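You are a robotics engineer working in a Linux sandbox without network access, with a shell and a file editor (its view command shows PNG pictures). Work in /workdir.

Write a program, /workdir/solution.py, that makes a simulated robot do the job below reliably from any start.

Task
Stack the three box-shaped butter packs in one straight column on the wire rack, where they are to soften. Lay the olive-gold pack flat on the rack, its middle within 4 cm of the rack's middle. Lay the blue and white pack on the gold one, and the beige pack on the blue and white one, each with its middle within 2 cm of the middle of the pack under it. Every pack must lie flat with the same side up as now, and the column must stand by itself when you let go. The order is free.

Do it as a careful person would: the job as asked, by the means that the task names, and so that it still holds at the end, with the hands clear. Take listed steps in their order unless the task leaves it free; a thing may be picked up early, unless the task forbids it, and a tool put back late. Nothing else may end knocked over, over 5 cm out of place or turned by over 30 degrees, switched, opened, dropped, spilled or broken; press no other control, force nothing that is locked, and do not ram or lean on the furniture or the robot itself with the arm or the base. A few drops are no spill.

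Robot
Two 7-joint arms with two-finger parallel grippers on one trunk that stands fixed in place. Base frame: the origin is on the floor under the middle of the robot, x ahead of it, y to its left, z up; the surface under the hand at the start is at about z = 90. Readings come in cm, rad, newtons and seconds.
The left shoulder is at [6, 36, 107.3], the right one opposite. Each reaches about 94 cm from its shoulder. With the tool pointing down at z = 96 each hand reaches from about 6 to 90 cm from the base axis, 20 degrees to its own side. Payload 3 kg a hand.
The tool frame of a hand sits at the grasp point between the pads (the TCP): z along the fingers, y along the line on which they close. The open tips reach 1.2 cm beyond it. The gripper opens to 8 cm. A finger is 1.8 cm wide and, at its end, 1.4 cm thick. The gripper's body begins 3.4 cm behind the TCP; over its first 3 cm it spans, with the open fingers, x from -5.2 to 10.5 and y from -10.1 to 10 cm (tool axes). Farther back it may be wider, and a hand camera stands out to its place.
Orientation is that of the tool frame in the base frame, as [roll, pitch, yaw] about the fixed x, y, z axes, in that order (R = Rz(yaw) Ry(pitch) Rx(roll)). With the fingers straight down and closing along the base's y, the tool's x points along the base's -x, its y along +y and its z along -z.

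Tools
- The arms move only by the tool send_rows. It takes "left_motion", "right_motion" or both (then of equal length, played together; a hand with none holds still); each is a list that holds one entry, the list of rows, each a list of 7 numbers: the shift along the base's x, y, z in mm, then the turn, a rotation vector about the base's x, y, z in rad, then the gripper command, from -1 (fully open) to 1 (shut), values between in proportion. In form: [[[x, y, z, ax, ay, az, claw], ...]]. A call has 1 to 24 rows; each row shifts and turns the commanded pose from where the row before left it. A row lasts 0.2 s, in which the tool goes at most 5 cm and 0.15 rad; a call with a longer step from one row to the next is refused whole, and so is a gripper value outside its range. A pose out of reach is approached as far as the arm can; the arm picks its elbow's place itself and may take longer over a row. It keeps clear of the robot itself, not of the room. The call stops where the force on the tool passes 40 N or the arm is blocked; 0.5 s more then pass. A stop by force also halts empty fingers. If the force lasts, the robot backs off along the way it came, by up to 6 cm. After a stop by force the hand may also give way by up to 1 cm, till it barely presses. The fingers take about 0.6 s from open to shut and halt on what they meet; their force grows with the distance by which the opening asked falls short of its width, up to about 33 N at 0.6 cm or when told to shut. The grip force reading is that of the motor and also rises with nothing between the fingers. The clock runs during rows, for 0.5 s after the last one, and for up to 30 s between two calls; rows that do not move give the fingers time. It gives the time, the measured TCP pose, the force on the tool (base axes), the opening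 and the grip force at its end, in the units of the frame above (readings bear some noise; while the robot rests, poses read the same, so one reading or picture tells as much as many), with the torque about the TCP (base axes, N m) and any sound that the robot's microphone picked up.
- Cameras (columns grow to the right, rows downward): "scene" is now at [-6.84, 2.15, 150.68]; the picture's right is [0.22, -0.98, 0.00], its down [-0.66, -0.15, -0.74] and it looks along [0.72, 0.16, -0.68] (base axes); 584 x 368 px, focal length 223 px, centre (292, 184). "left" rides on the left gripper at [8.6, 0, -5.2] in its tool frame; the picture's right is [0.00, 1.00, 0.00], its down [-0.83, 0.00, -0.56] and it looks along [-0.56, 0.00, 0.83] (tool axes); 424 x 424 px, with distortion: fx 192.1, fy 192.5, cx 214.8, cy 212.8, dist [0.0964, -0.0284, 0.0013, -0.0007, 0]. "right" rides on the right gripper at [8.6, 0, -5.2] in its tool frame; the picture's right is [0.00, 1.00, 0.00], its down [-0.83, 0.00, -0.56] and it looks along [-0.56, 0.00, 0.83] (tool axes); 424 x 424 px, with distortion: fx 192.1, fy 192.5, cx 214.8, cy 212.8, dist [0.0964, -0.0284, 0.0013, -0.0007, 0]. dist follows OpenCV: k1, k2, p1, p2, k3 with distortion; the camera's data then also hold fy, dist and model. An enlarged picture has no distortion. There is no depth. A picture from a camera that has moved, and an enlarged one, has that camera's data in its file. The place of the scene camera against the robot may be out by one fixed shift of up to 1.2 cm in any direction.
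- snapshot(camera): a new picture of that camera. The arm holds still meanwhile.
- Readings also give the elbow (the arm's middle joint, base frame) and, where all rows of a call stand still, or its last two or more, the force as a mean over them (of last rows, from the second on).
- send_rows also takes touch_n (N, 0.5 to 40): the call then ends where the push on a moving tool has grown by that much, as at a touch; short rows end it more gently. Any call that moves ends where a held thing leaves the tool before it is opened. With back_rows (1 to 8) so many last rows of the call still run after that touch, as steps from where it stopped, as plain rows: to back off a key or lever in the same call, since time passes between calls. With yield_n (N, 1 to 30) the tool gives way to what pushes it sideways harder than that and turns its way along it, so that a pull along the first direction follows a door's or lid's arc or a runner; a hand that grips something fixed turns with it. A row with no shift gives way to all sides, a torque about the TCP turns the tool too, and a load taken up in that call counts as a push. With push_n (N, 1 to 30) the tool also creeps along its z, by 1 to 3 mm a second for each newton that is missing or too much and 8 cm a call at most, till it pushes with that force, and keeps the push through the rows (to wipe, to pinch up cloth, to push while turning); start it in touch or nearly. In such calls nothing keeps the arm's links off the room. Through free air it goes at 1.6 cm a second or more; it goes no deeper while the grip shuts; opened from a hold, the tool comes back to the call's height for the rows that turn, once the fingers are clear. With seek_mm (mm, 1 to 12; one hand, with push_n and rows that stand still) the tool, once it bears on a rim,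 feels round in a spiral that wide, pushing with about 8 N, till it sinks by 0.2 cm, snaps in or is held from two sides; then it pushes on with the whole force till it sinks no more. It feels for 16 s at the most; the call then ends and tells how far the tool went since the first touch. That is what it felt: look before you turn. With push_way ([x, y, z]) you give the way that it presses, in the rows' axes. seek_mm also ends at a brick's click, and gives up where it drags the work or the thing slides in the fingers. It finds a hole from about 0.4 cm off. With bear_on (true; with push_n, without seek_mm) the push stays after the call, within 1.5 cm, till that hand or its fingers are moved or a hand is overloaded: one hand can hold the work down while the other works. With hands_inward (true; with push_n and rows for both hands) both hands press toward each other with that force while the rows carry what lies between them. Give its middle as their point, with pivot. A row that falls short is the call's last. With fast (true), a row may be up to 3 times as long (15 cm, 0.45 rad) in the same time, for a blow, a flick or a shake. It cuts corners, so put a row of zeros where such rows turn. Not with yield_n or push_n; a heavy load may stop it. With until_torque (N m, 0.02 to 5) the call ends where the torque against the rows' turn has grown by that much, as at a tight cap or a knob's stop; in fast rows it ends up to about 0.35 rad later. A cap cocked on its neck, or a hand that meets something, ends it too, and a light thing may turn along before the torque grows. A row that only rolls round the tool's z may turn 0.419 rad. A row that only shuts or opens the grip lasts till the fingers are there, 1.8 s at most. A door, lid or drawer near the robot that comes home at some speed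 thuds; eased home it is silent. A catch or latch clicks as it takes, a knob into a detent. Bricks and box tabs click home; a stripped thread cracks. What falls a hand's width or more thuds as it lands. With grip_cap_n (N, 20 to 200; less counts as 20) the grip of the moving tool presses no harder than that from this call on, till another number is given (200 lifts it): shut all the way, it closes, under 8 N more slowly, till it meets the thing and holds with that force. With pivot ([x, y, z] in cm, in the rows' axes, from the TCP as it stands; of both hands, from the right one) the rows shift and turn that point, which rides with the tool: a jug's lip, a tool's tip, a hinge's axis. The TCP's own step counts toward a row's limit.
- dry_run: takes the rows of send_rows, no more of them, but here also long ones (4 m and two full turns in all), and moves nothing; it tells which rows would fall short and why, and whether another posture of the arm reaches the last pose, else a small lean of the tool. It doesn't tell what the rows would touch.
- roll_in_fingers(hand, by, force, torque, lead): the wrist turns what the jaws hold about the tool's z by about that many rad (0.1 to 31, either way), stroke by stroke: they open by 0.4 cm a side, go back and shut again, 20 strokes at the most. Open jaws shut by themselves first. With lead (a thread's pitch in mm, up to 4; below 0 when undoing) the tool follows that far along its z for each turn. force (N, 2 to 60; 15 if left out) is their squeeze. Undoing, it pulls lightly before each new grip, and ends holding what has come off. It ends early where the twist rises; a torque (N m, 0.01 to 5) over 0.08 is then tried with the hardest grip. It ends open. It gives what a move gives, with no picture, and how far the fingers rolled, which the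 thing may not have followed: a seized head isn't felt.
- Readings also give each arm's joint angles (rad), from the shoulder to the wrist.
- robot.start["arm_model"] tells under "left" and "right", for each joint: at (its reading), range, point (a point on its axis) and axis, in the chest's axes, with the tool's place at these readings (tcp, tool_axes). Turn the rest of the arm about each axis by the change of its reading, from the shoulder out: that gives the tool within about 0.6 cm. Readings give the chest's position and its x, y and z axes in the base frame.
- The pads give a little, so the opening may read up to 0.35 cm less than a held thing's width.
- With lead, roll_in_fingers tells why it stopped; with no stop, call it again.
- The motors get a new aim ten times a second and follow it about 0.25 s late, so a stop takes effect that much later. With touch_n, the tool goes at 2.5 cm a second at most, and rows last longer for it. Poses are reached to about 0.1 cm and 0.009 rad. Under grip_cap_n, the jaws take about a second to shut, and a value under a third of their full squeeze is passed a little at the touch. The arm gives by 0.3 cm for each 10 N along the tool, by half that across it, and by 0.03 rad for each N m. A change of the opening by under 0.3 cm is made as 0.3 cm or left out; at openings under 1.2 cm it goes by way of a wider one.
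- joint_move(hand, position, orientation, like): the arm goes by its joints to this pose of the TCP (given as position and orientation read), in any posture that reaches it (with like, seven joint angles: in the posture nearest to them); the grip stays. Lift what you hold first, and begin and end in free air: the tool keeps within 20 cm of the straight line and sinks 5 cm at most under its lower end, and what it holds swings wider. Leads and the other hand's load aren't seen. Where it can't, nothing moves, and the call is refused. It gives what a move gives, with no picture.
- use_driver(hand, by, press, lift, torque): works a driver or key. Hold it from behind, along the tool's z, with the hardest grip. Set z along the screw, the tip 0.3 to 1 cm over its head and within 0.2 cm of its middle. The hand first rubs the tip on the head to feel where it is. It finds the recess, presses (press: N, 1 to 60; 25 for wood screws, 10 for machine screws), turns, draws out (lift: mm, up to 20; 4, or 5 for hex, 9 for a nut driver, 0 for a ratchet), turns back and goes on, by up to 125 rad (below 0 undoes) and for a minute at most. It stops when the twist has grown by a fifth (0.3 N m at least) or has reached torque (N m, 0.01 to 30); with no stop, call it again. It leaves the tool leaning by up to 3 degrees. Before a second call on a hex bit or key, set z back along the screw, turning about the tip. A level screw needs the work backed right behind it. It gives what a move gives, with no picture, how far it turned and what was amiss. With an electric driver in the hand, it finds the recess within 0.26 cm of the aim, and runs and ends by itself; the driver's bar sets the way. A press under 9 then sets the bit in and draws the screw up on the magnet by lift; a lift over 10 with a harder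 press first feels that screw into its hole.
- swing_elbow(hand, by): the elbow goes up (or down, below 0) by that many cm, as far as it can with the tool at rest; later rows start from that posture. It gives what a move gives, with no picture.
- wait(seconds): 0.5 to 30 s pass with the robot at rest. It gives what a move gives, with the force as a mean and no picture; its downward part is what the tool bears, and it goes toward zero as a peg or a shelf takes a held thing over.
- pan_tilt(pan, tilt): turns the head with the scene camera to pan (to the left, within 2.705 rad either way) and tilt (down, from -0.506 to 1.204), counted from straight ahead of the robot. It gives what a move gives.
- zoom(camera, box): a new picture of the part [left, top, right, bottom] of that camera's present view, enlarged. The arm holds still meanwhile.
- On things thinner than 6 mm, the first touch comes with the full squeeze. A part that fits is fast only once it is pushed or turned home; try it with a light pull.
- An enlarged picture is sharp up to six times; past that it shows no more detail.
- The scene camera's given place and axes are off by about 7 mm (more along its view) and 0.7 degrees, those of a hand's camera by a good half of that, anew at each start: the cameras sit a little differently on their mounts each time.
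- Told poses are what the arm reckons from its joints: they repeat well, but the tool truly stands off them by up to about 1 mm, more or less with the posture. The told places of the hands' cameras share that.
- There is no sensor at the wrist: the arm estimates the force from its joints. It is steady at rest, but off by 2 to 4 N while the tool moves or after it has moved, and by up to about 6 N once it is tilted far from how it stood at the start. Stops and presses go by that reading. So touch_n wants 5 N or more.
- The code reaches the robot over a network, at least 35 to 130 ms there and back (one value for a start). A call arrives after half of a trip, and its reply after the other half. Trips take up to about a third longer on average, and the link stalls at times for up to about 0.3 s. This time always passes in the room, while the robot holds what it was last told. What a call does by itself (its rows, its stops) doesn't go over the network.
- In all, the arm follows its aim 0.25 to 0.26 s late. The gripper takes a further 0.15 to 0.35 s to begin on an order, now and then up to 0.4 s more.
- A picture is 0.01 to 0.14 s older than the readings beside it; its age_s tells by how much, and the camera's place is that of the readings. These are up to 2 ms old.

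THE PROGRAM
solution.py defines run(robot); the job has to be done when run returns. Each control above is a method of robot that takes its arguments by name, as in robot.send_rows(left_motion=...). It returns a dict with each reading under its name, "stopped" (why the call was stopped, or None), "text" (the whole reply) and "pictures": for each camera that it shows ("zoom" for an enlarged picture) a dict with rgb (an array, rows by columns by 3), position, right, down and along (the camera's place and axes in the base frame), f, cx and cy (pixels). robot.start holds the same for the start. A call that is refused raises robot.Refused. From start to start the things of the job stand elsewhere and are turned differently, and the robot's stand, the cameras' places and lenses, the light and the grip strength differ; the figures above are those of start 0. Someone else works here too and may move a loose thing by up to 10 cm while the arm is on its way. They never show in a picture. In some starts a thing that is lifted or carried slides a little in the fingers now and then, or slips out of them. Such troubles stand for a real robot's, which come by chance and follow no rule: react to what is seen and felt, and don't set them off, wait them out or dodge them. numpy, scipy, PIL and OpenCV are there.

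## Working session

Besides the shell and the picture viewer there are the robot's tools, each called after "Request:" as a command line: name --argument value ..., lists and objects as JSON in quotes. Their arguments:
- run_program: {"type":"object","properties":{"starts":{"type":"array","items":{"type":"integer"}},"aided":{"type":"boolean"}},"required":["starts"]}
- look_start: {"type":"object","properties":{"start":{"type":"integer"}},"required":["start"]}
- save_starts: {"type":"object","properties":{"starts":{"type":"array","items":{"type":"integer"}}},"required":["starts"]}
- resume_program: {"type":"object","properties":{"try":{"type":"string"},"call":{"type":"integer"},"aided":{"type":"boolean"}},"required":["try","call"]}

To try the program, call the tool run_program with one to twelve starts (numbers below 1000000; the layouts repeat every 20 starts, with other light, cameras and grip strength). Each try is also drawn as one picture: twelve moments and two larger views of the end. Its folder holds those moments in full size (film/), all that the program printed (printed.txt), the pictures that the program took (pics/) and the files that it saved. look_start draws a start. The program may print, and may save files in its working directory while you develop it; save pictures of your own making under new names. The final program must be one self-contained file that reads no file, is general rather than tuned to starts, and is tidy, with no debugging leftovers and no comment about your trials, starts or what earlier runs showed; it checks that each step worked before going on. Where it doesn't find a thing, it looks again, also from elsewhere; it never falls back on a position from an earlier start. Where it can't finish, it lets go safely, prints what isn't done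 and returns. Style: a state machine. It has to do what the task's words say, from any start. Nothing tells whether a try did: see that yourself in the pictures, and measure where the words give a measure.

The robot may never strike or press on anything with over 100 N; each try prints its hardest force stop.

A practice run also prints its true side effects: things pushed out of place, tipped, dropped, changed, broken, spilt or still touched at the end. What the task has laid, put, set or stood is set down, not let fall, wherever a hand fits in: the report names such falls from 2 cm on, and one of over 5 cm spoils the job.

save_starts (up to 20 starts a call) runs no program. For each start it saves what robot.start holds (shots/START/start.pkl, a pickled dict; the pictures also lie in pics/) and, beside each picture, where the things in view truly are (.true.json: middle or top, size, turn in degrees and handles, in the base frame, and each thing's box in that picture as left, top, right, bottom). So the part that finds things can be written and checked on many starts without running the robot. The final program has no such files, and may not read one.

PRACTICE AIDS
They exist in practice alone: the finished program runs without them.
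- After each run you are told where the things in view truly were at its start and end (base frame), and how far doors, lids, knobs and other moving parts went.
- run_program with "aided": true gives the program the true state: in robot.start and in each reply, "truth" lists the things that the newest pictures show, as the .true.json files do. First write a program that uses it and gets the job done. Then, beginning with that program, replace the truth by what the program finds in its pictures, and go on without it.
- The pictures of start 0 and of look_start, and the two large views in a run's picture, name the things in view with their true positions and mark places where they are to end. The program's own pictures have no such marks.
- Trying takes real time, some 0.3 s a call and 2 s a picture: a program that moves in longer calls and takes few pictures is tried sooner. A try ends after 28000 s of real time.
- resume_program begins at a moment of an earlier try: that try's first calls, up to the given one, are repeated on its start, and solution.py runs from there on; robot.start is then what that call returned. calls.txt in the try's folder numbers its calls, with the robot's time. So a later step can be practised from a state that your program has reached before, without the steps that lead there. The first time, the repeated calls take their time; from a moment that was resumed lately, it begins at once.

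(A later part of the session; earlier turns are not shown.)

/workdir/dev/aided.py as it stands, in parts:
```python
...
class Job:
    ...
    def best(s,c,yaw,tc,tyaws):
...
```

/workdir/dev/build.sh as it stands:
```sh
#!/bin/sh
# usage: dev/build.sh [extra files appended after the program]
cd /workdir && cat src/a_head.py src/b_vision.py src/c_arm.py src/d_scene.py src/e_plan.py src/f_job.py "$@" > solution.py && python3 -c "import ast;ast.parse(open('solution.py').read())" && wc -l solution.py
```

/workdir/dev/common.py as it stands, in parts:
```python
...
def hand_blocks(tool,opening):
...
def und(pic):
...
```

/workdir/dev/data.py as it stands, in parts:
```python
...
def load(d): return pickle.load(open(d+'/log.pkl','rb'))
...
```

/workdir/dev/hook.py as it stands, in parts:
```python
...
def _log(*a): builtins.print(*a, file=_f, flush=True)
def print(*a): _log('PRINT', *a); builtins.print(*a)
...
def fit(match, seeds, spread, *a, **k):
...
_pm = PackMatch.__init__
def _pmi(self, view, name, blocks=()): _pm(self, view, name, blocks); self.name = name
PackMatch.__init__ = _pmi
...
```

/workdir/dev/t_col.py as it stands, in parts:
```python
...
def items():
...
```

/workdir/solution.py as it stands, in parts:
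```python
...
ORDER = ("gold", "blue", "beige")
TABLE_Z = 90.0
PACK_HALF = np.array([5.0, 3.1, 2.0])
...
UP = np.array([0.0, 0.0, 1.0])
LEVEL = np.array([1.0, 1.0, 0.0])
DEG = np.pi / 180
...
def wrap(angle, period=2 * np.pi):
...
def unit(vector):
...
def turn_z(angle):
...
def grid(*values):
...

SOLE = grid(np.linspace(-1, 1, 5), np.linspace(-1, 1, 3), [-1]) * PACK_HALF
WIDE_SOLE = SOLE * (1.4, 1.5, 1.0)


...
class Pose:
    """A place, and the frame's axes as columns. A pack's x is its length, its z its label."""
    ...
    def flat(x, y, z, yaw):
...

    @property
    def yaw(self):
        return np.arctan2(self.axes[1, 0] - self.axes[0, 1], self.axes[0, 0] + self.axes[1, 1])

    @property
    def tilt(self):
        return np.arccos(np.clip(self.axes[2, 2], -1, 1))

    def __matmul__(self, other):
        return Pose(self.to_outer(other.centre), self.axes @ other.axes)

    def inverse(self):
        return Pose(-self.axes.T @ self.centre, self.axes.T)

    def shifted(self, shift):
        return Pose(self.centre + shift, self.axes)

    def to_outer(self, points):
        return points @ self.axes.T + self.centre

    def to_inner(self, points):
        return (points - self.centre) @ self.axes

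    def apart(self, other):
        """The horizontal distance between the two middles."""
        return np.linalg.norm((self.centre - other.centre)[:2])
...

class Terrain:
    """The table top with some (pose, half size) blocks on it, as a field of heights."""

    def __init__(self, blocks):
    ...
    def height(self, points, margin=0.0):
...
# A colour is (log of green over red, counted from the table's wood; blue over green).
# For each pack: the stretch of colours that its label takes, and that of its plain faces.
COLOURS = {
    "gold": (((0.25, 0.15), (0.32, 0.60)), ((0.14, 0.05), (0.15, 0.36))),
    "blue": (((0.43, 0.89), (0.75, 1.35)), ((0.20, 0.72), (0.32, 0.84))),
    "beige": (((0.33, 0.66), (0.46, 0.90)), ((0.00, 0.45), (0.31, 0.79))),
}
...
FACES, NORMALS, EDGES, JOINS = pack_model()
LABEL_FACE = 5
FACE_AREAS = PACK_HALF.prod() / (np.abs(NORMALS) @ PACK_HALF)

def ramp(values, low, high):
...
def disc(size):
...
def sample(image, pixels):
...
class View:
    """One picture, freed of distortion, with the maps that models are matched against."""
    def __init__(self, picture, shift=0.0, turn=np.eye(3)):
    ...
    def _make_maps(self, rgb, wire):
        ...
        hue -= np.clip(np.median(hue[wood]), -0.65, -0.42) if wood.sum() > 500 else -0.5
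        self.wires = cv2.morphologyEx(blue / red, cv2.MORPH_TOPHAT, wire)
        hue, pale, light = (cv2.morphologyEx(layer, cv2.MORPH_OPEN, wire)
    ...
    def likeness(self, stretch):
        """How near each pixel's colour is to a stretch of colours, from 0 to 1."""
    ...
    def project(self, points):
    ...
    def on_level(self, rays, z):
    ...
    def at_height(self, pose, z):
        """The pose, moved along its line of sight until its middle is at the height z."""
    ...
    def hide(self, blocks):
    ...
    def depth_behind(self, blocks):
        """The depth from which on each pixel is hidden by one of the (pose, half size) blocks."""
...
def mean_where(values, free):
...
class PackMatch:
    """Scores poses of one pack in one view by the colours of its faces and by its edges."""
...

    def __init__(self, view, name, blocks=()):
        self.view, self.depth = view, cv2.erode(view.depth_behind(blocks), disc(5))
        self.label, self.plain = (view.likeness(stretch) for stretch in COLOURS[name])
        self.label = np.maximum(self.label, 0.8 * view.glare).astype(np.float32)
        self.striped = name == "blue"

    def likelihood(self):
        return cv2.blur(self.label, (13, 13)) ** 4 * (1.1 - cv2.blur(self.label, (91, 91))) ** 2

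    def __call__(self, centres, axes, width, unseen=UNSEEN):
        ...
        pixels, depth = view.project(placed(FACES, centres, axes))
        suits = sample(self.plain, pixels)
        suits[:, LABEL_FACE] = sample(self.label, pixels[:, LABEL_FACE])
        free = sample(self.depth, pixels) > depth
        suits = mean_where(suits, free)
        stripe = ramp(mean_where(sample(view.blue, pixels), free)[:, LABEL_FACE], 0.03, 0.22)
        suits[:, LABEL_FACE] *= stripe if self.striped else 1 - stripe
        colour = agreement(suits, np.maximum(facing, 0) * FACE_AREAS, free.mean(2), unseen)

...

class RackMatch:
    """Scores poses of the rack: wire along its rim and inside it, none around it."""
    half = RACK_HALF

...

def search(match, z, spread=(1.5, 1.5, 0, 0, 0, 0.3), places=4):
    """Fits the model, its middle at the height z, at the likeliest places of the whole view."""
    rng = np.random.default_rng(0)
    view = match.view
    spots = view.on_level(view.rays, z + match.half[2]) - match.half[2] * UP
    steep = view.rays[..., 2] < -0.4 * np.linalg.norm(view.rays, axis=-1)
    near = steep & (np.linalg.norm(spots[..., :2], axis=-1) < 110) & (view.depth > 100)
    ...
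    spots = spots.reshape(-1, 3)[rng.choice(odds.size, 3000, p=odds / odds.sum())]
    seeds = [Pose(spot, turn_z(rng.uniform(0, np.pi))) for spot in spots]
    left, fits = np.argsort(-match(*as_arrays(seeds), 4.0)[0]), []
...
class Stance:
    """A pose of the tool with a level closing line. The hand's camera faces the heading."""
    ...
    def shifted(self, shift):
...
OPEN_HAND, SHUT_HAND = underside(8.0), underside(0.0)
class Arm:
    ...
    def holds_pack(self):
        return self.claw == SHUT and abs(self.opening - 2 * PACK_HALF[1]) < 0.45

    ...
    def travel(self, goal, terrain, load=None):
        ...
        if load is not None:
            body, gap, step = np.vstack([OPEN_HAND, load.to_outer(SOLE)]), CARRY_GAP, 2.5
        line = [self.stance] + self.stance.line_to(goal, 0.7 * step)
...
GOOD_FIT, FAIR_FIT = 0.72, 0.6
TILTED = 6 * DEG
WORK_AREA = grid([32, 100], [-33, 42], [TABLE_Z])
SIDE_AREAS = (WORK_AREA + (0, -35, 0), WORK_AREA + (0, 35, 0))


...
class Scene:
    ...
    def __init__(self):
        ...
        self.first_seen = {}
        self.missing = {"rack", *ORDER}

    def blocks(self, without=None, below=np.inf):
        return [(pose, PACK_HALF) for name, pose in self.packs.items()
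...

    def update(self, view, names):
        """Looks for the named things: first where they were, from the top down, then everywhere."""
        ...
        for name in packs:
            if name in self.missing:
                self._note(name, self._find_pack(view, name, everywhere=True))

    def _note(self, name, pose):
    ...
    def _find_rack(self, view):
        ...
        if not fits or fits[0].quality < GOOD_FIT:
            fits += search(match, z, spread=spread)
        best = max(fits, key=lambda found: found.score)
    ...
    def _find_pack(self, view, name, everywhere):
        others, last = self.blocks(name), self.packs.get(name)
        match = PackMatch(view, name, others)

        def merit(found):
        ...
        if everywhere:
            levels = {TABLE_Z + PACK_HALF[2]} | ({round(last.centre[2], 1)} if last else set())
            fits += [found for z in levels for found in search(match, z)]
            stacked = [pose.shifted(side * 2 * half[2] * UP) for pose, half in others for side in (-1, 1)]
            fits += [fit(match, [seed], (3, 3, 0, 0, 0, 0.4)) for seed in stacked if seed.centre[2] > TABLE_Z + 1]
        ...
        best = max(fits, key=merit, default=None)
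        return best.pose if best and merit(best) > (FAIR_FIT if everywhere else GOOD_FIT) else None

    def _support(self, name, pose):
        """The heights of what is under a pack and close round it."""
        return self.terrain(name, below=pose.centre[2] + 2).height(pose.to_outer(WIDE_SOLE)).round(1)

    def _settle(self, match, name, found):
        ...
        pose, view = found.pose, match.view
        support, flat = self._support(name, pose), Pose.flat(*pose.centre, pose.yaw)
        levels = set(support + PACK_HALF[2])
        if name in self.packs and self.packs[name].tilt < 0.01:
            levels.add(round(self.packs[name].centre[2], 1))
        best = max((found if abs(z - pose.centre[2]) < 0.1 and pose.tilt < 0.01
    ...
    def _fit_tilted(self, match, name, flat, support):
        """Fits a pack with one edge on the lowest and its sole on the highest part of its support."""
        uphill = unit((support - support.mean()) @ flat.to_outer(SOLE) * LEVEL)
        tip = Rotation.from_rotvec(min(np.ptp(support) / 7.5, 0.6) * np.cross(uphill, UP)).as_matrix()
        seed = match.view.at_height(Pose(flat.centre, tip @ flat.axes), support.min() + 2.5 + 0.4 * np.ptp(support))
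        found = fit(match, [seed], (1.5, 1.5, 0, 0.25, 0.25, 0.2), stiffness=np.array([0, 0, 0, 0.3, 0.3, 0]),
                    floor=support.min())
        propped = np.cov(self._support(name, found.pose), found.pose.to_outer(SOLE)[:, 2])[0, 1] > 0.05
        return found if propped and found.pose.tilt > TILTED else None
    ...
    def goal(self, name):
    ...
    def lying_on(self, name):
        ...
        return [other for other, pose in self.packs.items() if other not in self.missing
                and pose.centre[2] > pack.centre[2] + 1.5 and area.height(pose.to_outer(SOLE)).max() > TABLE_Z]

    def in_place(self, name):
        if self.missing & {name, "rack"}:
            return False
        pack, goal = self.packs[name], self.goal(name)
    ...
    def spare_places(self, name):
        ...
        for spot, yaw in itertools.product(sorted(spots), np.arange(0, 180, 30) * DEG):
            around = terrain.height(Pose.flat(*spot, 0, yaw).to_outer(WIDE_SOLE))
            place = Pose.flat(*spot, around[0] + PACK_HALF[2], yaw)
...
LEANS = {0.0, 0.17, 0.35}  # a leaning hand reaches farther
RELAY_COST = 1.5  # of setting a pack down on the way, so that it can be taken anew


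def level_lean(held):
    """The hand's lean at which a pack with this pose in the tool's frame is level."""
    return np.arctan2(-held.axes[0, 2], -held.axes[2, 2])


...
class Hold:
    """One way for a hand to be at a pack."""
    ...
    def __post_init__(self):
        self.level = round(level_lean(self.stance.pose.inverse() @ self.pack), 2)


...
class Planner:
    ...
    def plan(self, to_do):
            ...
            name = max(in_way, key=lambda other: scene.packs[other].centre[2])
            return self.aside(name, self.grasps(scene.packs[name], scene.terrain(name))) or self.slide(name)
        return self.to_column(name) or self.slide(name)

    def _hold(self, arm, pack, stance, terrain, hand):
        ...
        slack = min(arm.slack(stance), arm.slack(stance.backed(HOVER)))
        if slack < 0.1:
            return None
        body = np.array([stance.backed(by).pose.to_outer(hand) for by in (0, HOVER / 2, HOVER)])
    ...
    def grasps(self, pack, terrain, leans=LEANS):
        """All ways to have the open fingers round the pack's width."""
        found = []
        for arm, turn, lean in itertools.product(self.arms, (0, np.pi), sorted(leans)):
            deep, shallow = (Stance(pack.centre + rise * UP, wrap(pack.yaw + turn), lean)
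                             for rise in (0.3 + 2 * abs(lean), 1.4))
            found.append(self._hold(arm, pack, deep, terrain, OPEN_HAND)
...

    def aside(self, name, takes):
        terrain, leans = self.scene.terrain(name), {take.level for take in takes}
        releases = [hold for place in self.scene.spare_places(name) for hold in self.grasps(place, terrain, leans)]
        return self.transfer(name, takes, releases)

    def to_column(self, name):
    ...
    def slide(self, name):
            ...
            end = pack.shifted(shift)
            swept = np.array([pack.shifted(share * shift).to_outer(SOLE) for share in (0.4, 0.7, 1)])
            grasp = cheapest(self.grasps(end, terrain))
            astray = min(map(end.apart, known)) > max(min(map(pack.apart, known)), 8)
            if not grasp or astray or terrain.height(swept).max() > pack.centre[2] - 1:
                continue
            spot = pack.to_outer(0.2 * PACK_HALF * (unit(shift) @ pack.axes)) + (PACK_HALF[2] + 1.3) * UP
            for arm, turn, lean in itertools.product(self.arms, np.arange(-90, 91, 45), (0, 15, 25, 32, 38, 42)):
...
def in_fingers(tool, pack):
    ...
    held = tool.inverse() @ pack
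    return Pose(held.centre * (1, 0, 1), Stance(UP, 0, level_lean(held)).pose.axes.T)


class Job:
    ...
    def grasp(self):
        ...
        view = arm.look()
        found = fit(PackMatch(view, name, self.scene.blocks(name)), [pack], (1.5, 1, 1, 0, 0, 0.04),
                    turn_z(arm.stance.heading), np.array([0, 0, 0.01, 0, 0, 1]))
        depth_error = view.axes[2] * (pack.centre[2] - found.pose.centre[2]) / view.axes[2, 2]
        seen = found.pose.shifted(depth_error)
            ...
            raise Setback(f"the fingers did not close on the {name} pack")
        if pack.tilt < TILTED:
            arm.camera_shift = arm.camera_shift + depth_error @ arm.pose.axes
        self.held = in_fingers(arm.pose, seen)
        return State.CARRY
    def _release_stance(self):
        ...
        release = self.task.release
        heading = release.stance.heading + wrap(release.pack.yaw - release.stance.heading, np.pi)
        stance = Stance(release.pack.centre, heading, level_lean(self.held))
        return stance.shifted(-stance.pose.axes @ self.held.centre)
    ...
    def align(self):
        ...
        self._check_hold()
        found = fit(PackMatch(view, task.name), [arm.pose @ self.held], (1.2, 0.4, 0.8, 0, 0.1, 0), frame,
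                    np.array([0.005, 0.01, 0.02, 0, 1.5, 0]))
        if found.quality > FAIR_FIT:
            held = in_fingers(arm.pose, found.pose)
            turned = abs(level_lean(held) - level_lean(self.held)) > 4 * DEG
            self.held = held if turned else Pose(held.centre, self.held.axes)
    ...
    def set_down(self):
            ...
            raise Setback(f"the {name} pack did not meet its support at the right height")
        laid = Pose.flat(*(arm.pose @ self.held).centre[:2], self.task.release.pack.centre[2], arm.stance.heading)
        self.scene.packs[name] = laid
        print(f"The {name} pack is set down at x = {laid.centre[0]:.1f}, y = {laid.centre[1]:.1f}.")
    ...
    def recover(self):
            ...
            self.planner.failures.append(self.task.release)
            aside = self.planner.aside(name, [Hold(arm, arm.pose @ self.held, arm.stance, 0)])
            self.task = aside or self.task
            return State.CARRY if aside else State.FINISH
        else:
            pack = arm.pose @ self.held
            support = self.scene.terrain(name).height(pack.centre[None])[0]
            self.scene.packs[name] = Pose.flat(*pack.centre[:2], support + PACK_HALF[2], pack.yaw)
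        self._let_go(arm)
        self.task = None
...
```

```bash
cd /workdir && cat dev/common.py && cat dev/t_replay.py | head -40 && for s in 105 110 112; do echo == $s; grep -n "INJECT\|pic \|^ *[0-9.]* [A-Z_]*$" runs/017_start$s/log.txt | awk '/INJECT beige/{f=1} f' | head -16 | tr '\n' ';'; echo; grep truth runs/017_start$s/log.txt | tail -1; done
```

```text
from data import *
import time,multiprocessing as mp
cv2.setNumThreads(1)
exec(''.join(open(f'src/{f}.py').read() for f in('a_head','b_vision','c_arm','d_scene','e_plan','f_job')))
np.set_printoptions(suppress=True,linewidth=200,precision=2)
def tp(t): return Pose.flat(*t['centre'],np.radians(t['yaw']))
def tool_pose(e):
    s=e['cam']; return Pose(np.array(e['r'][s+'_position']),Rotation.from_euler('xyz',e['r'][s+'_orientation']).as_matrix())
def hand_blocks(tool,opening):
    parts=[((0,0,-6),(3.2,11,2.6))]
    for side in(-1,1):
        parts+=[((0,side*(opening/2+1.0),-0.3),(1.1,1.0,1.6)),((0,side*(opening/2+3),-2.4),(1.1,2.6,1.0))]
    return [(tool@Pose(np.array(c,float),np.eye(3)),np.array(h,float)) for c,h in parts]
def view_of(e,turn=np.eye(3)):
    v=View(e['pic'],0.,turn)
    if e['cam']!='scene': v.hide(hand_blocks(tool_pose(e),e['r'][e['cam']+'_opening']))
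    return v
def und(pic):
    rgb=np.ascontiguousarray(pic['rgb'])
    if 'dist' in pic:
        K=np.array([[pic['f'],0,pic['cx']],[0,pic['fy'],pic['cy']],[0,0,1]]); rgb=cv2.undistort(rgb,K,np.array(pic['dist'],float))
    return rgb[:,:,::-1].copy()
def draw(im,v,pose,half,col):
    C=grid([-1,1],[-1,1],[-1,1]); P=v.project(pose.to_outer(C*half))[0]
    for i in range(8):
        for j in range(i):
            if np.abs(C[i]-C[j]).sum()==2: cv2.line(im,tuple(np.round(P[i]*16).astype(int).tolist()),tuple(np.round(P[j]*16).astype(int).tolist()),col,1,cv2.LINE_AA,4)
def gray(a): return cv2.cvtColor((np.clip(a,0,1)*255).astype(np.uint8),cv2.COLOR_GRAY2BGR)
OLD=sorted(glob.glob('runs/00[346]_*'))
from common import *
import sys
def P(p): return f'({p.centre[0]:.1f},{p.centre[1]:.1f},{p.centre[2]:.1f} y{p.yaw/DEG:.0f} t{p.tilt/DEG:.0f})'
def one(d):
    out=[];n=0
    for i,e in enumerate(load(d)):
        if e['tag']!='survey' or not e['scene'] or i<4: continue
        T={k:Pose(*v) for k,v in pickle.loads(e['scene']).items()}
        s=Scene(); s.rack=T['rack']; s.packs={k:T[k] for k in ORDER}; s.missing=set(); before=s.to_do()
        s.update(View(e['pic'],e['shift'],e['turn']),('rack',*ORDER)); n+=1
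        if s.to_do()!=before or s.missing: out.append((d,i,before,s.to_do(),s.missing,{k:P(T[k])+'>'+P(s.packs[k]) for k in ORDER}))
    return n,out
if __name__=='__main__':
    R=mp.Pool(2).map(one,sorted(glob.glob(sys.argv[1])))
    print(sum(r[0] for r in R),'surveys')
    for r in R:
        for o in r[1]: print(*o)
== 105
247:INJECT beige (3.5, 12) 7.3 [71.0,7.3,106.1 h88 l20];249: 131.4 RECOVER;252: 133.6 SURVEY;254:   pic 25;266: 137.7 PLAN;268: 137.7 APPROACH;270:   pic 26;276: 143.3 PLAN;278: 143.3 APPROACH;280:   pic 27;286: 145.0 GRASP;289:   pic 28;293: 151.4 CARRY;295: 155.2 ALIGN;296:   pic 29;300: 155.2 SET_DOWN;
      truth [([68.9, 14.1, 93.8], -93.0, 0), ([68.9, 14.0, 97.8], -92.0, 0), ([68.9, 14.1, 101.8], 88.0, 180), ([69.7, 13.8, 90.9], 173.0, 0)]
== 110
199:INJECT beige (3.5, 12) 6.4 [70.1,8.6,106.1 h85 l20];201: 104.2 RECOVER;204: 106.3 SURVEY;206:   pic 20;246: 110.3 PLAN;248: 110.3 APPROACH;250:   pic 21;256: 118.8 PLAN;258: 118.8 APPROACH;261:   pic 22;285: 127.8 PLAN;286: 127.8 INSPECT;288:   pic 23;309: 132.7 PLAN;310: 132.7 INSPECT;313:   pic 24;
      truth [([67.3, 14.4, 93.8], -99.0, 0), ([67.7, 14.3, 97.8], -95.0, 0), ([76.2, 3.6, 96.8], 121.0, 90), ([67.5, 13.5, 90.9], 170.0, 0)]
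== 112
208:INJECT beige (3.5, 12) 6.5 [71.4,10.7,106.0 h75 l20];210: 105.0 RECOVER;213: 106.9 SURVEY;215:   pic 20;243: 111.1 PLAN;245: 111.1 APPROACH;247:   pic 21;273: 118.6 PLAN;274: 118.6 INSPECT;276:   pic 22;280: 124.5 PLAN;282: 124.5 APPROACH;285:   pic 23;310: 133.3 PLAN;311: 133.3 INSPECT;313:   pic 24;
      truth [([70.2, 16.0, 93.8], -111.0, 0), ([70.2, 15.9, 97.8], -110.0, 0), ([77.4, 5.8, 94.9], -124.0, 90), ([70.9, 15.5, 90.9], -7.0, 0)]
```

```bash
cd /workdir && cat dev/data.py && cat > dev/v_tumble.py <<'E'
from common import *
rows=[]
for d,idx in (('runs/017_start105',(23,25,27,28)),('runs/017_start110',(18,20,21,23)),('runs/017_start112',(18,20,21,22))):
    L=pickle.load(open(d+'/log.pkl','rb')); ims=[]
    for i in idx:
        im=und(L[i]['pic']); ims.append(cv2.resize(im,(int(im.shape[1]*400/im.shape[0]),400)))
    r=np.hstack(ims); rows.append(cv2.copyMakeBorder(r,0,0,0,2000-r.shape[1],0))
cv2.imwrite('dev/o_tumble.png',np.vstack(rows))
E
OMP_NUM_THREADS=1 python3 dev/v_tumble.py
```

```text
import pickle,glob,numpy as np,cv2,sys
sys.path.insert(0,'/workdir/dev')
from mont import mont
def load(d): return pickle.load(open(d+'/log.pkl','rb'))
def bgr(e,t=''):
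    im=e['pic']['rgb'][:,:,::-1].copy(); cv2.putText(im,t+e['tag'],(3,14),0,0.5,(0,255,0),1); return im
from scipy.spatial.transform import Rotation
HALF=np.array([5,3.1,2.])
def proj(p,P):
    d=np.asarray(P)-p['position']; z=d@p['along']; x=d@p['right']/z; y=d@p['down']/z
    if 'dist' in p:
        k1,k2,p1,p2,k3=p['dist']; r=x*x+y*y; f=1+k1*r+k2*r*r
        x,y=x*f+2*p1*x*y+p2*(r+2*x*x),y*f+p1*(r+2*y*y)+2*p2*x*y
    return np.stack([x*p['f']+p['cx'],y*p.get('fy',p['f'])+p['cy']],-1)
def alldata(pat='runs/00[34]_*'):
    for d in sorted(glob.glob(pat)):
        if glob.glob(d+'/log.pkl'):
            for i,e in enumerate(load(d)): yield d,i,e
```

View /workdir/dev/o_tumble.png

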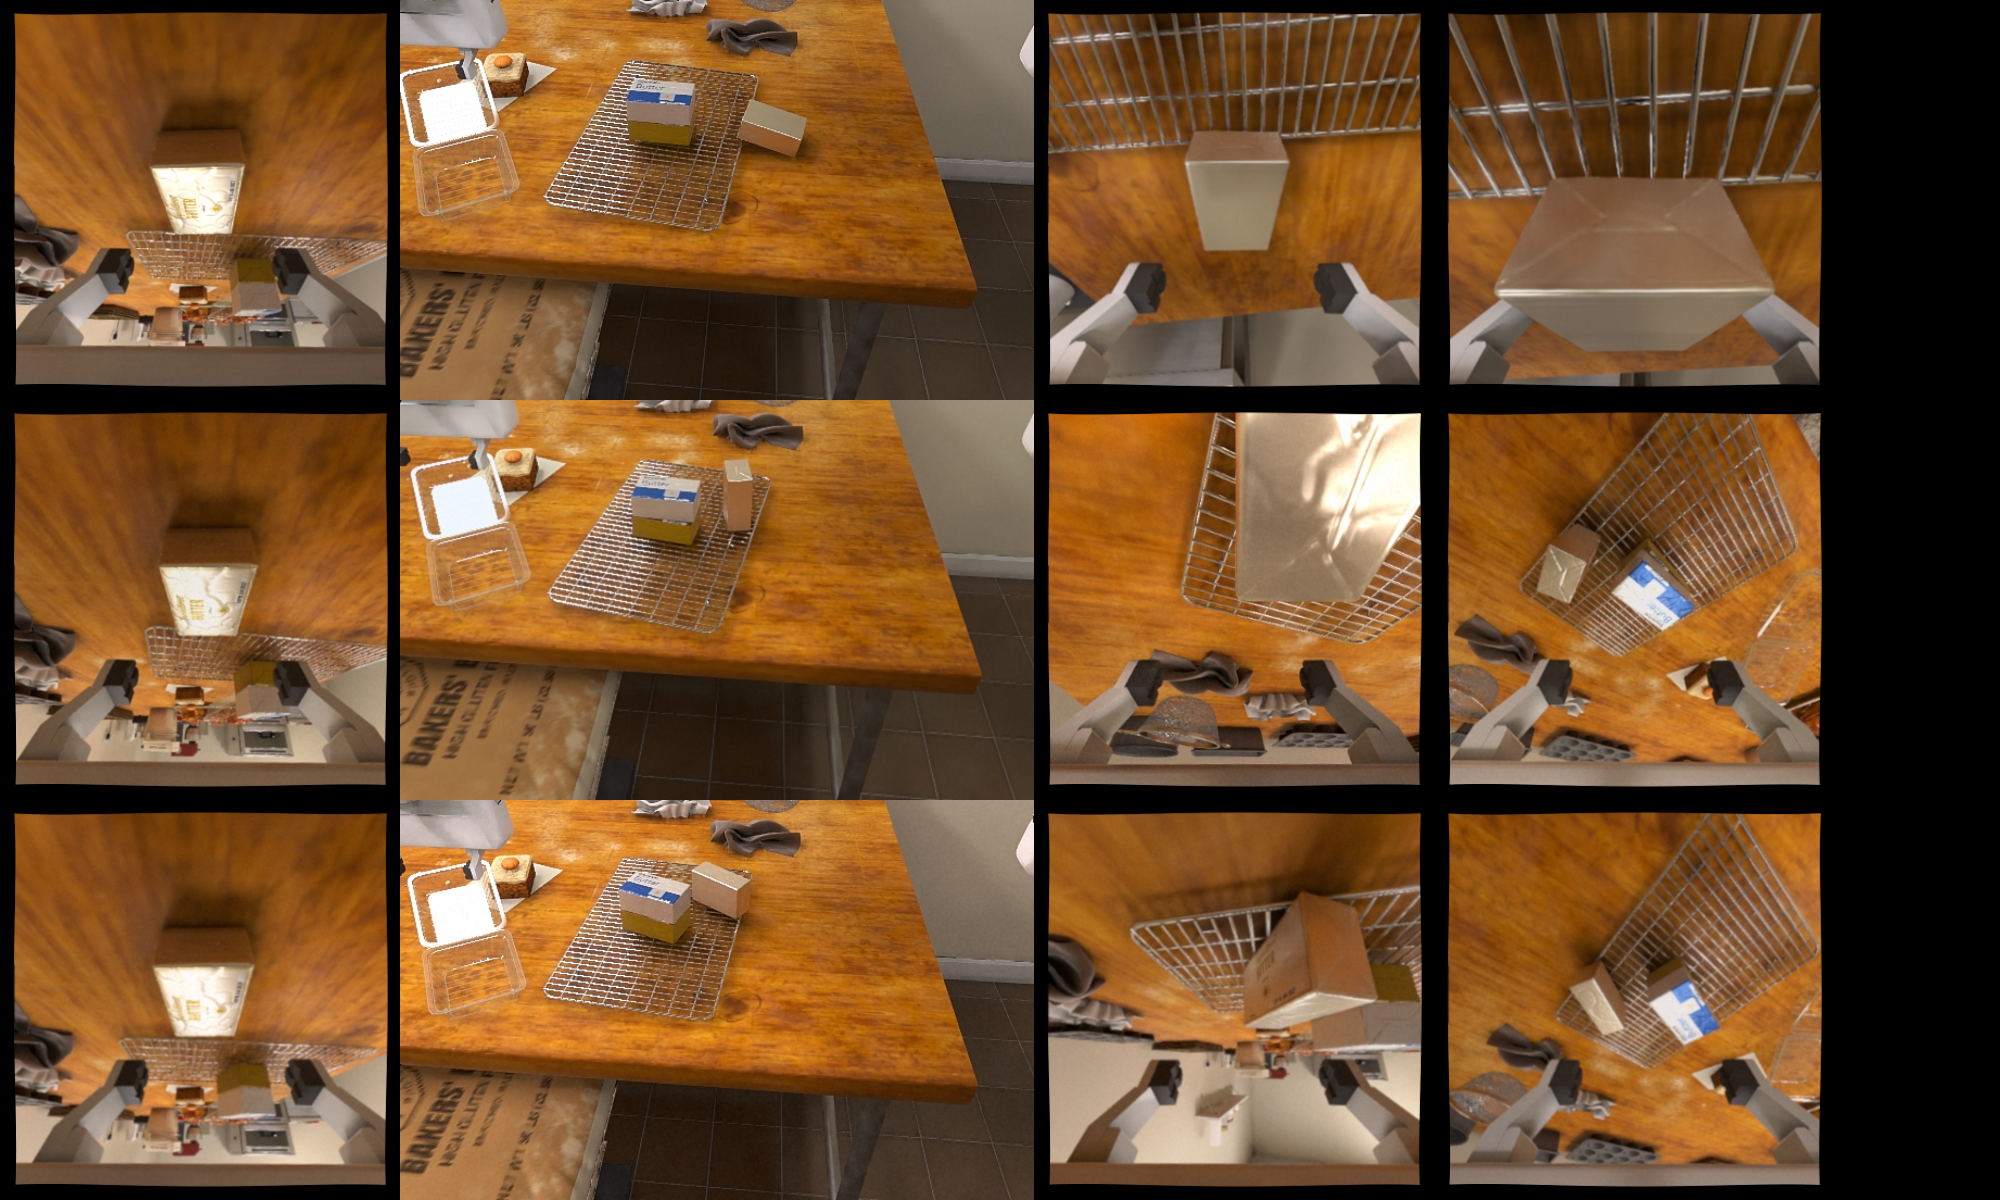

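```bash
cd /workdir && cp -r src src_v16 && python3 - <<'E'
import re
def sub(path, old, new, n=1):
    s=open(path).read(); assert s.count(old)==n, (path, old, s.count(old)); open(path,'w').write(s.replace(old,new))
A,B,C,D,P,J=['src/%s.py'%f for f in('a_head','b_vision','c_arm','d_scene','e_plan','f_job')]
# ---- geometry
sub(A,'''SOLE = grid(np.linspace(-1, 1, 5), np.linspace(-1, 1, 3), [-1]) * PACK_HALF
WIDE_SOLE = SOLE * (1.4, 1.5, 1.0)
''','''def nearest_axis(vector):
    index = np.abs(vector).argmax()
    return np.sign(vector[index]) * np.eye(3)[index]
''')
sub(A,'''    @property
    def yaw(self):
        return np.arctan2(self.axes[1, 0] - self.axes[0, 1], self.axes[0, 0] + self.axes[1, 1])

    @property
    def tilt(self):
        return np.arccos(np.clip(self.axes[2, 2], -1, 1))
''','''    @property
    def up(self):
        """Which of its own axes points up."""
        return nearest_axis(self.axes[2])

    @property
    def tumbled(self):
        return self.up[2] != 1

    @property
    def tilt(self):
        return np.arccos(min(self.axes[2] @ self.up, 1))

    @property
    def yaw(self):
        """The heading square to the line on which fingers close round a pack that lies so."""
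        across = self.axes[:, 2 if self.up[1] else 1]
        return np.arctan2(-across[0], across[1])

    def squared(self, direction=UP):
        """The pose, turned by the least so that one of its axes lies along the direction."""
        swing = np.cross(self.axes @ nearest_axis(direction @ self.axes), direction)
        turn = Rotation.from_rotvec(unit(swing) * np.arcsin(np.linalg.norm(swing)))
        return Pose(self.centre, turn.as_matrix() @ self.axes)
''')
sub(A,'''class Terrain:
''','''def half_height(pack):
    return np.abs(pack.up) @ PACK_HALF


def lying_at(pack, floor):
    """The pack, levelled, with its lowest face at the height `floor`."""
    return Pose(pack.centre * LEVEL + (floor + half_height(pack)) * UP, pack.squared().axes)


def sole(pack, scale=1.0):
    """Points of the pack's lowest face, with that face enlarged by the scale."""
    points = np.insert(SOLE * scale, np.abs(pack.up).argmax(), -pack.up.sum(), axis=1)
    return pack.to_outer(points * PACK_HALF)


SOLE = grid(np.linspace(-1, 1, 5), np.linspace(-1, 1, 3))
HULL = grid(np.linspace(-1, 1, 5), np.linspace(-1, 1, 3), [-1, 1]) * PACK_HALF
WIDE = 1.45


class Terrain:
''')
# ---- vision
sub(B,"# For each pack: the stretch of colours that its label takes, and that of its plain faces.","# For each pack: the stretch of colours that its top takes, and that of its sides.")
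sub(B,"LABEL_FACE = 5\n","")
sub(B,'''        self.wires = cv2.morphologyEx(blue''','''        self.shades = np.log(np.dstack([red, green, blue]))
        self.wires = cv2.morphologyEx(blue''')
sub(B,'''    def __init__(self, view, name, blocks=()):
        self.view, self.depth = view, cv2.erode(view.depth_behind(blocks), disc(5))
        self.label, self.plain = (view.likeness(stretch) for stretch in COLOURS[name])
        self.label = np.maximum(self.label, 0.8 * view.glare).astype(np.float32)
        self.striped = name == "blue"

    def likelihood(self):
        return cv2.blur(self.label, (13, 13)) ** 4 * (1.1 - cv2.blur(self.label, (91, 91))) ** 2
''','''    def __init__(self, view, name, blocks=(), fallen=False):
        self.view, self.depth = view, cv2.erode(view.depth_behind(blocks), disc(5))
        self.top, self.side = (view.likeness(stretch) for stretch in COLOURS[name])
        self.top = np.maximum(self.top, 0.8 * view.glare).astype(np.float32)
        self.with_stripe, self.without_stripe = name == "blue", name != "blue" or fallen
        if self.with_stripe and fallen:
            self.side = np.maximum(self.side, view.blue).astype(np.float32)

    def likelihood(self):
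        return cv2.blur(self.top, (13, 13)) ** 4 * (1.1 - cv2.blur(self.top, (91, 91))) ** 2
''')
sub(B,'''        suits = sample(self.plain, pixels)
        suits[:, LABEL_FACE] = sample(self.label, pixels[:, LABEL_FACE])
        free = sample(self.depth, pixels) > depth
        suits = mean_where(suits, free)
        stripe = ramp(mean_where(sample(view.blue, pixels), free)[:, LABEL_FACE], 0.03, 0.22)
        suits[:, LABEL_FACE] *= stripe if self.striped else 1 - stripe
''','''        top = np.arange(len(axes)), (axes[:, 2] @ NORMALS.T).argmax(1)
        suits = sample(self.side, pixels)
        suits[top] = sample(self.top, pixels[top])
        free = sample(self.depth, pixels) > depth
        suits = mean_where(suits, free)
        stripe = ramp(mean_where(sample(view.blue, pixels), free)[top], 0.03, 0.22)
        suits[top] *= self.with_stripe * stripe + self.without_stripe * (1 - stripe)
''')
sub(B,'''def search(match, z, spread=(1.5, 1.5, 0, 0, 0, 0.3), places=4):
    """Fits the model, its middle at the height z, at the likeliest places of the whole view."""
    rng = np.random.default_rng(0)
    view = match.view
    spots = view.on_level(view.rays, z + match.half[2]) - match.half[2] * UP
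''','''def search(match, floor, lie=np.eye(3), spread=(1.5, 1.5, 0, 0, 0, 0.3), places=4):
    """Fits the model, turned by `lie` and standing at the height `floor`, at the view's likeliest places."""
    rng = np.random.default_rng(0)
    view, rise = match.view, np.abs(lie[2]) @ match.half
    spots = view.on_level(view.rays, floor + 2 * rise) - rise * UP
''')
sub(B,"seeds = [Pose(spot, turn_z(rng.uniform(0, np.pi))) for spot in spots]","seeds = [Pose(spot, turn_z(rng.uniform(0, np.pi)) @ lie) for spot in spots]")
# ---- arm
sub(C,"abs(self.opening - 2 * PACK_HALF[1]) < 0.45","np.abs(self.opening - 2 * PACK_HALF[1:]).min() < 0.45")
sub(C,"load.to_outer(SOLE)","load.to_outer(HULL)")
# ---- scene
sub(D,'''TILTED = 6 * DEG
''','''TILTED = 6 * DEG
LIES = [np.roll(np.eye(3), by, axis=1) for by in range(3)]  # flat, on an end, on a side
HALF_TURNS = [np.diag(signs) for signs in grid([1, -1], [1, -1], [1, -1]) if signs.prod() > 0]
''')
sub(D,'''        self.missing = {"rack", *ORDER}
''','''        self.missing = {"rack", *ORDER}
        self.fallen = set()  # these may lie with any side up
''')
sub(D,'''    def update(self, view, names):''','''    def match(self, view, name, blocks):
        return PackMatch(view, name, blocks, name in self.fallen)

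    def update(self, view, names):''')
sub(D,'''            if name in self.missing:
                self._note(name, self._find_pack(view, name, everywhere=True))''','''            if name in self.missing | self.fallen:
                self._note(name, self._find_pack(view, name, everywhere=True))''')
sub(D,"fits += search(match, z, spread=spread)","fits += search(match, TABLE_Z, spread=spread)")
sub(D,"match = PackMatch(view, name, others)","match = self.match(view, name, others)")
sub(D,'''            levels = {TABLE_Z + PACK_HALF[2]} | ({round(last.centre[2], 1)} if last else set())
            fits += [found for z in levels for found in search(match, z)]
''','''            floors = {TABLE_Z} | ({round(last.centre[2] - half_height(last), 1)} if last else set())
            lies = LIES if name in self.fallen else LIES[:1]
            fits += [found for floor in floors for lie in lies for found in search(match, floor, lie)]
''')
sub(D,'''        return best.pose if best and merit(best) > (FAIR_FIT if everywhere else GOOD_FIT) else None
''','''        if not best or merit(best) < (FAIR_FIT if everywhere else GOOD_FIT):
            return None
        return self._with_label(match, best.pose, last) if name in self.fallen else best.pose

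    @staticmethod
    def _with_label(match, pose, last):
        """Tells a pack's label from its underside by the print, or else by how it lay before."""
        pose = max((Pose(pose.centre, pose.axes @ turn) for turn in HALF_TURNS),
                   key=lambda one: (one.axes * last.axes).sum())
        return Pose(pose.centre, pose.axes @ HALF_TURNS[1]) if match.label_is_reversed(pose) else pose
''')
sub(D,"height(pose.to_outer(WIDE_SOLE)).round(1)","height(sole(pose, WIDE)).round(1)")
sub(D,"return self.terrain(name, below=pose.centre[2] + 2)","return self.terrain(name, below=pose.centre[2] + half_height(pose))")
sub(D,'''        support, flat = self._support(name, pose), Pose.flat(*pose.centre, pose.yaw)
        levels = set(support + PACK_HALF[2])
        if name in self.packs and self.packs[name].tilt < 0.01:
''','''        support, flat = self._support(name, pose), pose.squared()
        levels = set(support + half_height(pose))
        if name in self.packs.keys() - self.fallen and self.packs[name].tilt < 0.01:
''')
sub(D,"@ flat.to_outer(SOLE) * LEVEL)","@ sole(flat) * LEVEL)")
sub(D,'''        seed = match.view.at_height(Pose(flat.centre, tip @ flat.axes), support.min() + 2.5 + 0.4 * np.ptp(support))
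''','''        z = support.min() + half_height(flat) + 0.5 + 0.4 * np.ptp(support)
        seed = match.view.at_height(Pose(flat.centre, tip @ flat.axes), z)
''')
sub(D,"found.pose.to_outer(SOLE)[:, 2]","sole(found.pose)[:, 2]")
sub(D,"area.height(pose.to_outer(SOLE))","area.height(sole(pose))")
sub(D,'''        if self.missing & {name, "rack"}:
            return False''','''        if self.missing & {name, "rack"} or self.packs[name].tumbled:
            return False''')
sub(D,"terrain.height(Pose.flat(*spot, 0, yaw).to_outer(WIDE_SOLE))","terrain.height(sole(Pose.flat(*spot, 0, yaw), WIDE))")
sub(B,'''

class RackMatch:''','''
    def print_on(self, pose):
        """The strength of the print on the broad face toward the camera, and that face's sign."""
        eye = pose.to_inner(self.view.place)
        face = np.sign(eye[2])
        steps = np.linspace(-0.75, 0.75, 40), np.linspace(-0.75, 0.75, 25)
        pixels, depth = self.view.project(pose.to_outer(grid(*steps, [face]).reshape(40, 25, 3) * PACK_HALF))
        shades = sample(self.view.shades, pixels)
        detail = np.abs(cv2.GaussianBlur(shades, (0, 0), 0.7) - cv2.GaussianBlur(shades, (0, 0), 2.0)).max(-1)
        area = cv2.contourArea(pixels[[0, 0, -1, -1], [0, -1, -1, 0]].astype(np.float32))
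        return np.percentile(detail, 85), face, area, (sample(self.depth, pixels) > depth).mean(), shades.min(-1).mean()

    def label_is_reversed(self, pose):
        strength, face, area, free, light = self.print_on(pose)
        return area > 1500 and free > 0.98 and (strength > 0.015) != (face > 0)


class RackMatch:''')
# ---- planner
sub(P,'''RELAY_COST =''','''MAX_LEAN = 55 * DEG
RELAY_COST =''')
sub(P,'''def level_lean(held):
    """The hand's lean at which a pack with this pose in the tool's frame is level."""
    return np.arctan2(-held.axes[0, 2], -held.axes[2, 2])
''','''def level_lean(held, up=UP):
    """The hand's lean at which a pack with this pose in the tool's frame has its axis `up` on top."""
    return np.arctan2(-held.axes[0] @ up, -held.axes[2] @ up)
''')
sub(P,'''        self.level = round(level_lean(self.stance.pose.inverse() @ self.pack), 2)
''','''        self.held = self.stance.pose.inverse() @ self.pack
        self.level = round(level_lean(self.held), 2)
''')
sub(P,'''            return self.aside(name, self.grasps(scene.packs[name], scene.terrain(name))) or self.slide(name)
        return self.to_column(name) or self.slide(name)
''','''        pack, terrain = scene.packs[name], scene.terrain(name)
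        if not in_way and not pack.tumbled:
            return self.to_column(name) or self.slide(name)
        return (self.aside(name, self.turns(pack, terrain))
                or self.aside(name, [(take, pack.up) for take in self.grasps(pack, terrain)]) or self.slide(name))
''')
sub(P,"        if slack < 0.1:\n","        if slack < 0.1 or abs(stance.lean) > MAX_LEAN:\n")
sub(P,'''        found = []
        for arm, turn, lean in itertools.product(self.arms, (0, np.pi), sorted(leans)):
            deep, shallow = (Stance(pack.centre + rise * UP, wrap(pack.yaw + turn), lean)
''','''        found, point = [], pack.centre + (half_height(pack) - PACK_HALF[2]) * UP
        for arm, turn, lean in itertools.product(self.arms, (0, np.pi), sorted(leans)):
            deep, shallow = (Stance(point + rise * UP, wrap(pack.yaw + turn), lean)
''')
sub(P,'''    def aside(self, name, takes):
        terrain, leans = self.scene.terrain(name), {take.level for take in takes}
        releases = [hold for place in self.scene.spare_places(name) for hold in self.grasps(place, terrain, leans)]
        return self.transfer(name, takes, releases)
''','''    def turns(self, pack, terrain):
        """The grasps for a quarter turn toward lying label up, each with the axis that then points up.

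        The turn is about the closing line: from a side or the label onto an end, and from there flat.
        """
        found, on_end = [], pack.up[0] != 0
        for arm, turn in itertools.product(self.arms, (0, np.pi)) if pack.tumbled else ():
            stance = Stance(pack.centre, wrap(pack.yaw + turn), np.pi / 4 if on_end else -np.pi / 4)
            up = nearest_axis(-stance.pose.axes[:, 2] * LEVEL @ pack.axes)
            stance.point = pack.to_outer((pack.up + up) * (PACK_HALF - 1.8))
            take = self._hold(arm, pack, stance, terrain, OPEN_HAND)
            if take and (up[2] == 1 or not on_end):
                found.append((take, up))
        return found

    def aside(self, name, takes):
        """To a spare place, by one of the (grasp, axis that is to point up) pairs."""
        terrain, plans = self.scene.terrain(name), []
        for (take, up), place, turn in itertools.product(takes, self.scene.spare_places(name), (0, np.pi)):
            stance = Stance(place.centre, wrap(place.yaw + turn), level_lean(take.held, up))
            carried = stance.pose @ take.held
            laid = lying_at(Pose(place.centre, carried.axes), place.centre[2] - PACK_HALF[2])
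            release = self._hold(take.arm, laid, stance.shifted(laid.centre - carried.centre), terrain, OPEN_HAND)
            if release:
                plans.append(Plan(name, take, release))
        return next((plan for plan in sorted(plans, key=lambda plan: plan.cost)
                     if not plan.release.pack.tumbled or self.turns(plan.release.pack, terrain)), None)
''')
sub(P,"pack.shifted(share * shift).to_outer(SOLE)","sole(pack.shifted(share * shift))")
sub(P,"terrain.height(swept).max() > pack.centre[2] - 1:","terrain.height(swept).max() > pack.centre[2] - half_height(pack) + 1:")
sub(P,"+ (PACK_HALF[2] + 1.3) * UP","+ (half_height(pack) + 1.3) * UP")
# ---- job
sub(J,'''    return Pose(held.centre * (1, 0, 1), Stance(UP, 0, level_lean(held)).pose.axes.T)
''','''    return Pose(held.centre * (1, 0, 1), held.axes).squared(np.array([0.0, 1.0, 0.0]))
''')
sub(J,"fit(PackMatch(view, name, self.scene.blocks(name)), [pack]","fit(self.scene.match(view, name, self.scene.blocks(name)), [pack]")
sub(J,"/ view.axes[2, 2]","/ min(view.axes[2, 2], -0.5)")
sub(J,'''        if pack.tilt < TILTED:
            arm.camera_shift = arm.camera_shift + depth_error @ arm.pose.axes
''','''        if not pack.tumbled:
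            self.scene.fallen.discard(name)
            arm.camera_shift = arm.camera_shift + (pack.tilt < TILTED) * depth_error @ arm.pose.axes
''')
sub(J,'''wrap(release.pack.yaw - release.stance.heading, np.pi)
        stance = Stance(release.pack.centre, heading, level_lean(self.held))''','''wrap(release.pack.yaw - release.stance.heading, np.pi / 2)
        stance = Stance(release.pack.centre, heading, level_lean(self.held, release.pack.up))''')
sub(J,"found = fit(PackMatch(view, task.name), [arm.pose @ self.held], (1.2, 0.4, 0.8, 0, 0.1, 0), frame,\n","found = fit(self.scene.match(view, task.name, ()), [arm.pose @ self.held], (1.2, 0.4, 0.8, 0, 0.1, 0), frame,\n")
sub(J,"turned = abs(level_lean(held) - level_lean(self.held)) > 4 * DEG","turned = Rotation.from_matrix(held.axes @ self.held.axes.T).magnitude() > 4 * DEG")
sub(J,'''        laid = Pose.flat(*(arm.pose @ self.held).centre[:2], self.task.release.pack.centre[2], arm.stance.heading)
''','''        goal = self.task.release.pack
        laid = lying_at(arm.pose @ self.held, goal.centre[2] - half_height(goal))
''')
sub(J,'''            aside = self.planner.aside(name, [Hold(arm, arm.pose @ self.held, arm.stance, 0)])
''','''            pack = arm.pose @ self.held
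            aside = self.planner.aside(name, [(Hold(arm, pack, arm.stance, 0), pack.up)])
''')
sub(J,'''            support = self.scene.terrain(name).height(pack.centre[None])[0]
            self.scene.packs[name] = Pose.flat(*pack.centre[:2], support + PACK_HALF[2], pack.yaw)
''','''            self.scene.packs[name] = lying_at(pack, self.scene.terrain(name).height(pack.centre[None])[0])
            self.scene.fallen.add(name)
''')
E
sed -i 's/def _pmi(self, view, name, blocks=()): _pm(self, view, name, blocks); self.name = name/def _pmi(self, view, name, *a): _pm(self, view, name, *a); self.name = name/; s/ t{p.tilt\/DEG:.0f})'"'"'/ t{p.tilt\/DEG:.0f}{"" if not p.tumbled else " UP" + "+-"[int(p.up.sum() < 0)] + "xyz"[np.abs(p.up).argmax()]})'"'"'/' dev/hook.py
cat >> dev/hook.py <<'E'
_po = PackMatch.print_on
def _pon(self, pose):
    r = _po(self, pose); _log('    print', self.name, np.round(np.array(r, float), 3).tolist()); return r
PackMatch.print_on = _pon
E
grep -n "def _p(" dev/hook.py; dev/build.sh; python3 -c "
exec(open('solution.py').read())
print([Pose(UP,l).up for l in LIES], [np.linalg.det(l) for l in LIES], HALF_TURNS[1].diagonal())"; python3 -m pyflakes solution.py 2>/dev/null
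cat > dev/t_print.py <<'E'
from common import *
import sys
def one(d):
    out=[];L=load(d)
    for i,e in enumerate(L):
        if e['tag'] not in('approach','survey') or not e['scene'] or i+1>=len(L): continue
        nxt=L[i+1]
        if not nxt['scene']: continue
        T={k:Pose(*v) for k,v in pickle.loads(nxt['scene']).items()}
        v=View(e['pic'],e['shift'],e['turn'])
        if e['tag']=='approach':
            if nxt['tag']!='grasp': continue
            side=min(('left','right'),key=lambda s:np.linalg.norm(np.array(e['r'][s][s+'_position'])-v.place))
            tool=Pose(np.array(e['r'][side][side+'_position']),Rotation.from_euler('xyz',e['r'][side][side+'_orientation']).as_matrix())
            v.hide(hand_blocks(tool,8)); names=[min(ORDER,key=lambda k:np.linalg.norm(T[k].centre-tool.centre-7*tool.axes[:,2]))]
        else: names=[k for k in ORDER if k in T]
        for k in names:
            m=PackMatch(v,k,[(T[o],PACK_HALF) for o in ORDER if o!=k and o in T])
            out.append((d,i,e['tag'],k,*m.print_on(T[k])))
    return out
if __name__=='__main__':
    R=sum(mp.Pool(2).map(one,sorted(glob.glob('runs/00[789]_*')+glob.glob('runs/01[67]_*'))),[])
    pickle.dump(R,open('dev/print.pkl','wb'))
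    for tag in('approach','survey'):
        for k in ORDER:
            r=sorted([x for x in R if x[2]==tag and x[3]==k and x[7]>0.98],key=lambda x:x[4]); a=np.array([x[4:] for x in r])
            print(tag,k,len(r),'of',sum(x[2]==tag and x[3]==k for x in R),'strength',np.percentile(a[:,0],[0,5,50,100]).round(3).tolist(),'area',np.percentile(a[:,2],[0,5,50,100]).round())
            print('    ',[(x[0][5:],x[1],round(float(x[4]),3),round(float(x[8]),2)) for x in r[:5]])
E
OMP_NUM_THREADS=1 python3 dev/t_print.py
```

```text
8:def _p(p): return 'None' if p is None else f'({p.centre[0]:.1f},{p.centre[1]:.1f},{p.centre[2]:.1f} y{p.yaw/DEG:.0f} t{p.tilt/DEG:.0f}{"" if not p.tumbled else " UP" + "+-"[int(p.up.sum() < 0)] + "xyz"[np.abs(p.up).argmax()]})'
1254 solution.py
[array([0., 0., 1.]), array([1., 0., 0.]), array([0., 1., 0.])] [np.float64(1.0), np.float64(1.0), np.float64(1.0)] [ 1. -1. -1.]multiprocessing.pool.RemoteTraceback: 
"""
Traceback (most recent call last):
  File "/workdir/dev/t_print.py", line 10, in one
    v=View(e['pic'],e['shift'],e['turn'])
                               ~^^^^^^^^
KeyError: 'turn'
"""

The above exception was the direct cause of the following exception:

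Traceback (most recent call last):
  File "/workdir/dev/t_print.py", line 22, in <module>
    R=sum(mp.Pool(2).map(one,sorted(glob.glob('runs/00[789]_*')+glob.glob('runs/01[67]_*'))),[])
          ~~~~~~~~~~~~~~^^^^^^^^^^^^^^^^^^^^^^^^^^^^^^^^^^^^^^^^^^^^^^^^^^^^^^^^^^^^^^^^^^^^
KeyError: 'turn'
```

```bash
cd /workdir && sed -i "s/runs\/00\[789\]_\*/runs\/00[89]_*/" dev/t_print.py && time OMP_NUM_THREADS=1 python3 dev/t_print.py
```

```text
approach gold 43 of 43 strength [0.182, 0.203, 0.356, 0.402] area [3624. 4621. 5332. 6240.]
     [('009_start101', 5, 0.182, 4.49), ('017_start109', 4, 0.197, 4.53), ('008_start14', 4, 0.203, 4.61), ('009_start109', 4, 0.207, 4.52), ('009_start103', 4, 0.207, 4.43)]
approach blue 52 of 52 strength [0.157, 0.166, 0.194, 0.216] area [3349. 3847. 5114. 6981.]
     [('017_start112', 12, 0.157, 5.01), ('008_start2', 17, 0.16, 4.77), ('009_start103', 8, 0.165, 5.14), ('017_start103', 8, 0.167, 5.1), ('017_start109', 11, 0.167, 5.13)]
approach beige 48 of 48 strength [0.005, 0.049, 0.07, 0.084] area [2793. 3149. 3566. 5836.]
     [('017_start105', 27, 0.005, 4.72), ('016_start207', 19, 0.034, 5.53), ('017_start104', 21, 0.048, 5.36), ('016_start208', 17, 0.05, 5.46), ('008_start14', 13, 0.051, 5.49)]
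survey gold 136 of 211 strength [0.122, 0.149, 0.219, 0.253] area [ 557.  603.  974. 1377.]
     [('016_start218', 12, 0.122, 4.7), ('016_start218', 16, 0.122, 4.7), ('016_start218', 19, 0.124, 4.7), ('017_start112', 7, 0.146, 4.39), ('009_start112', 7, 0.148, 4.38)]
survey blue 207 of 211 strength [0.108, 0.111, 0.132, 0.156] area [559. 637. 763. 997.]
     [('016_start218', 24, 0.108, 5.25), ('017_start110', 66, 0.109, 4.92), ('017_start110', 50, 0.109, 4.92), ('008_start2', 20, 0.109, 4.77), ('017_start110', 59, 0.109, 4.92)]
survey beige 211 of 211 strength [0.004, 0.031, 0.04, 0.155] area [   0.    0.  566. 1468.]
     [('017_start105', 25, 0.004, 4.75), ('017_start112', 20, 0.026, 5.06), ('017_start112', 27, 0.028, 5.06), ('009_start117', 8, 0.03, 4.63), ('009_start117', 3, 0.03, 4.63)]
real	0m34.301s
user	0m57.727s
sys	0m1.940s
```

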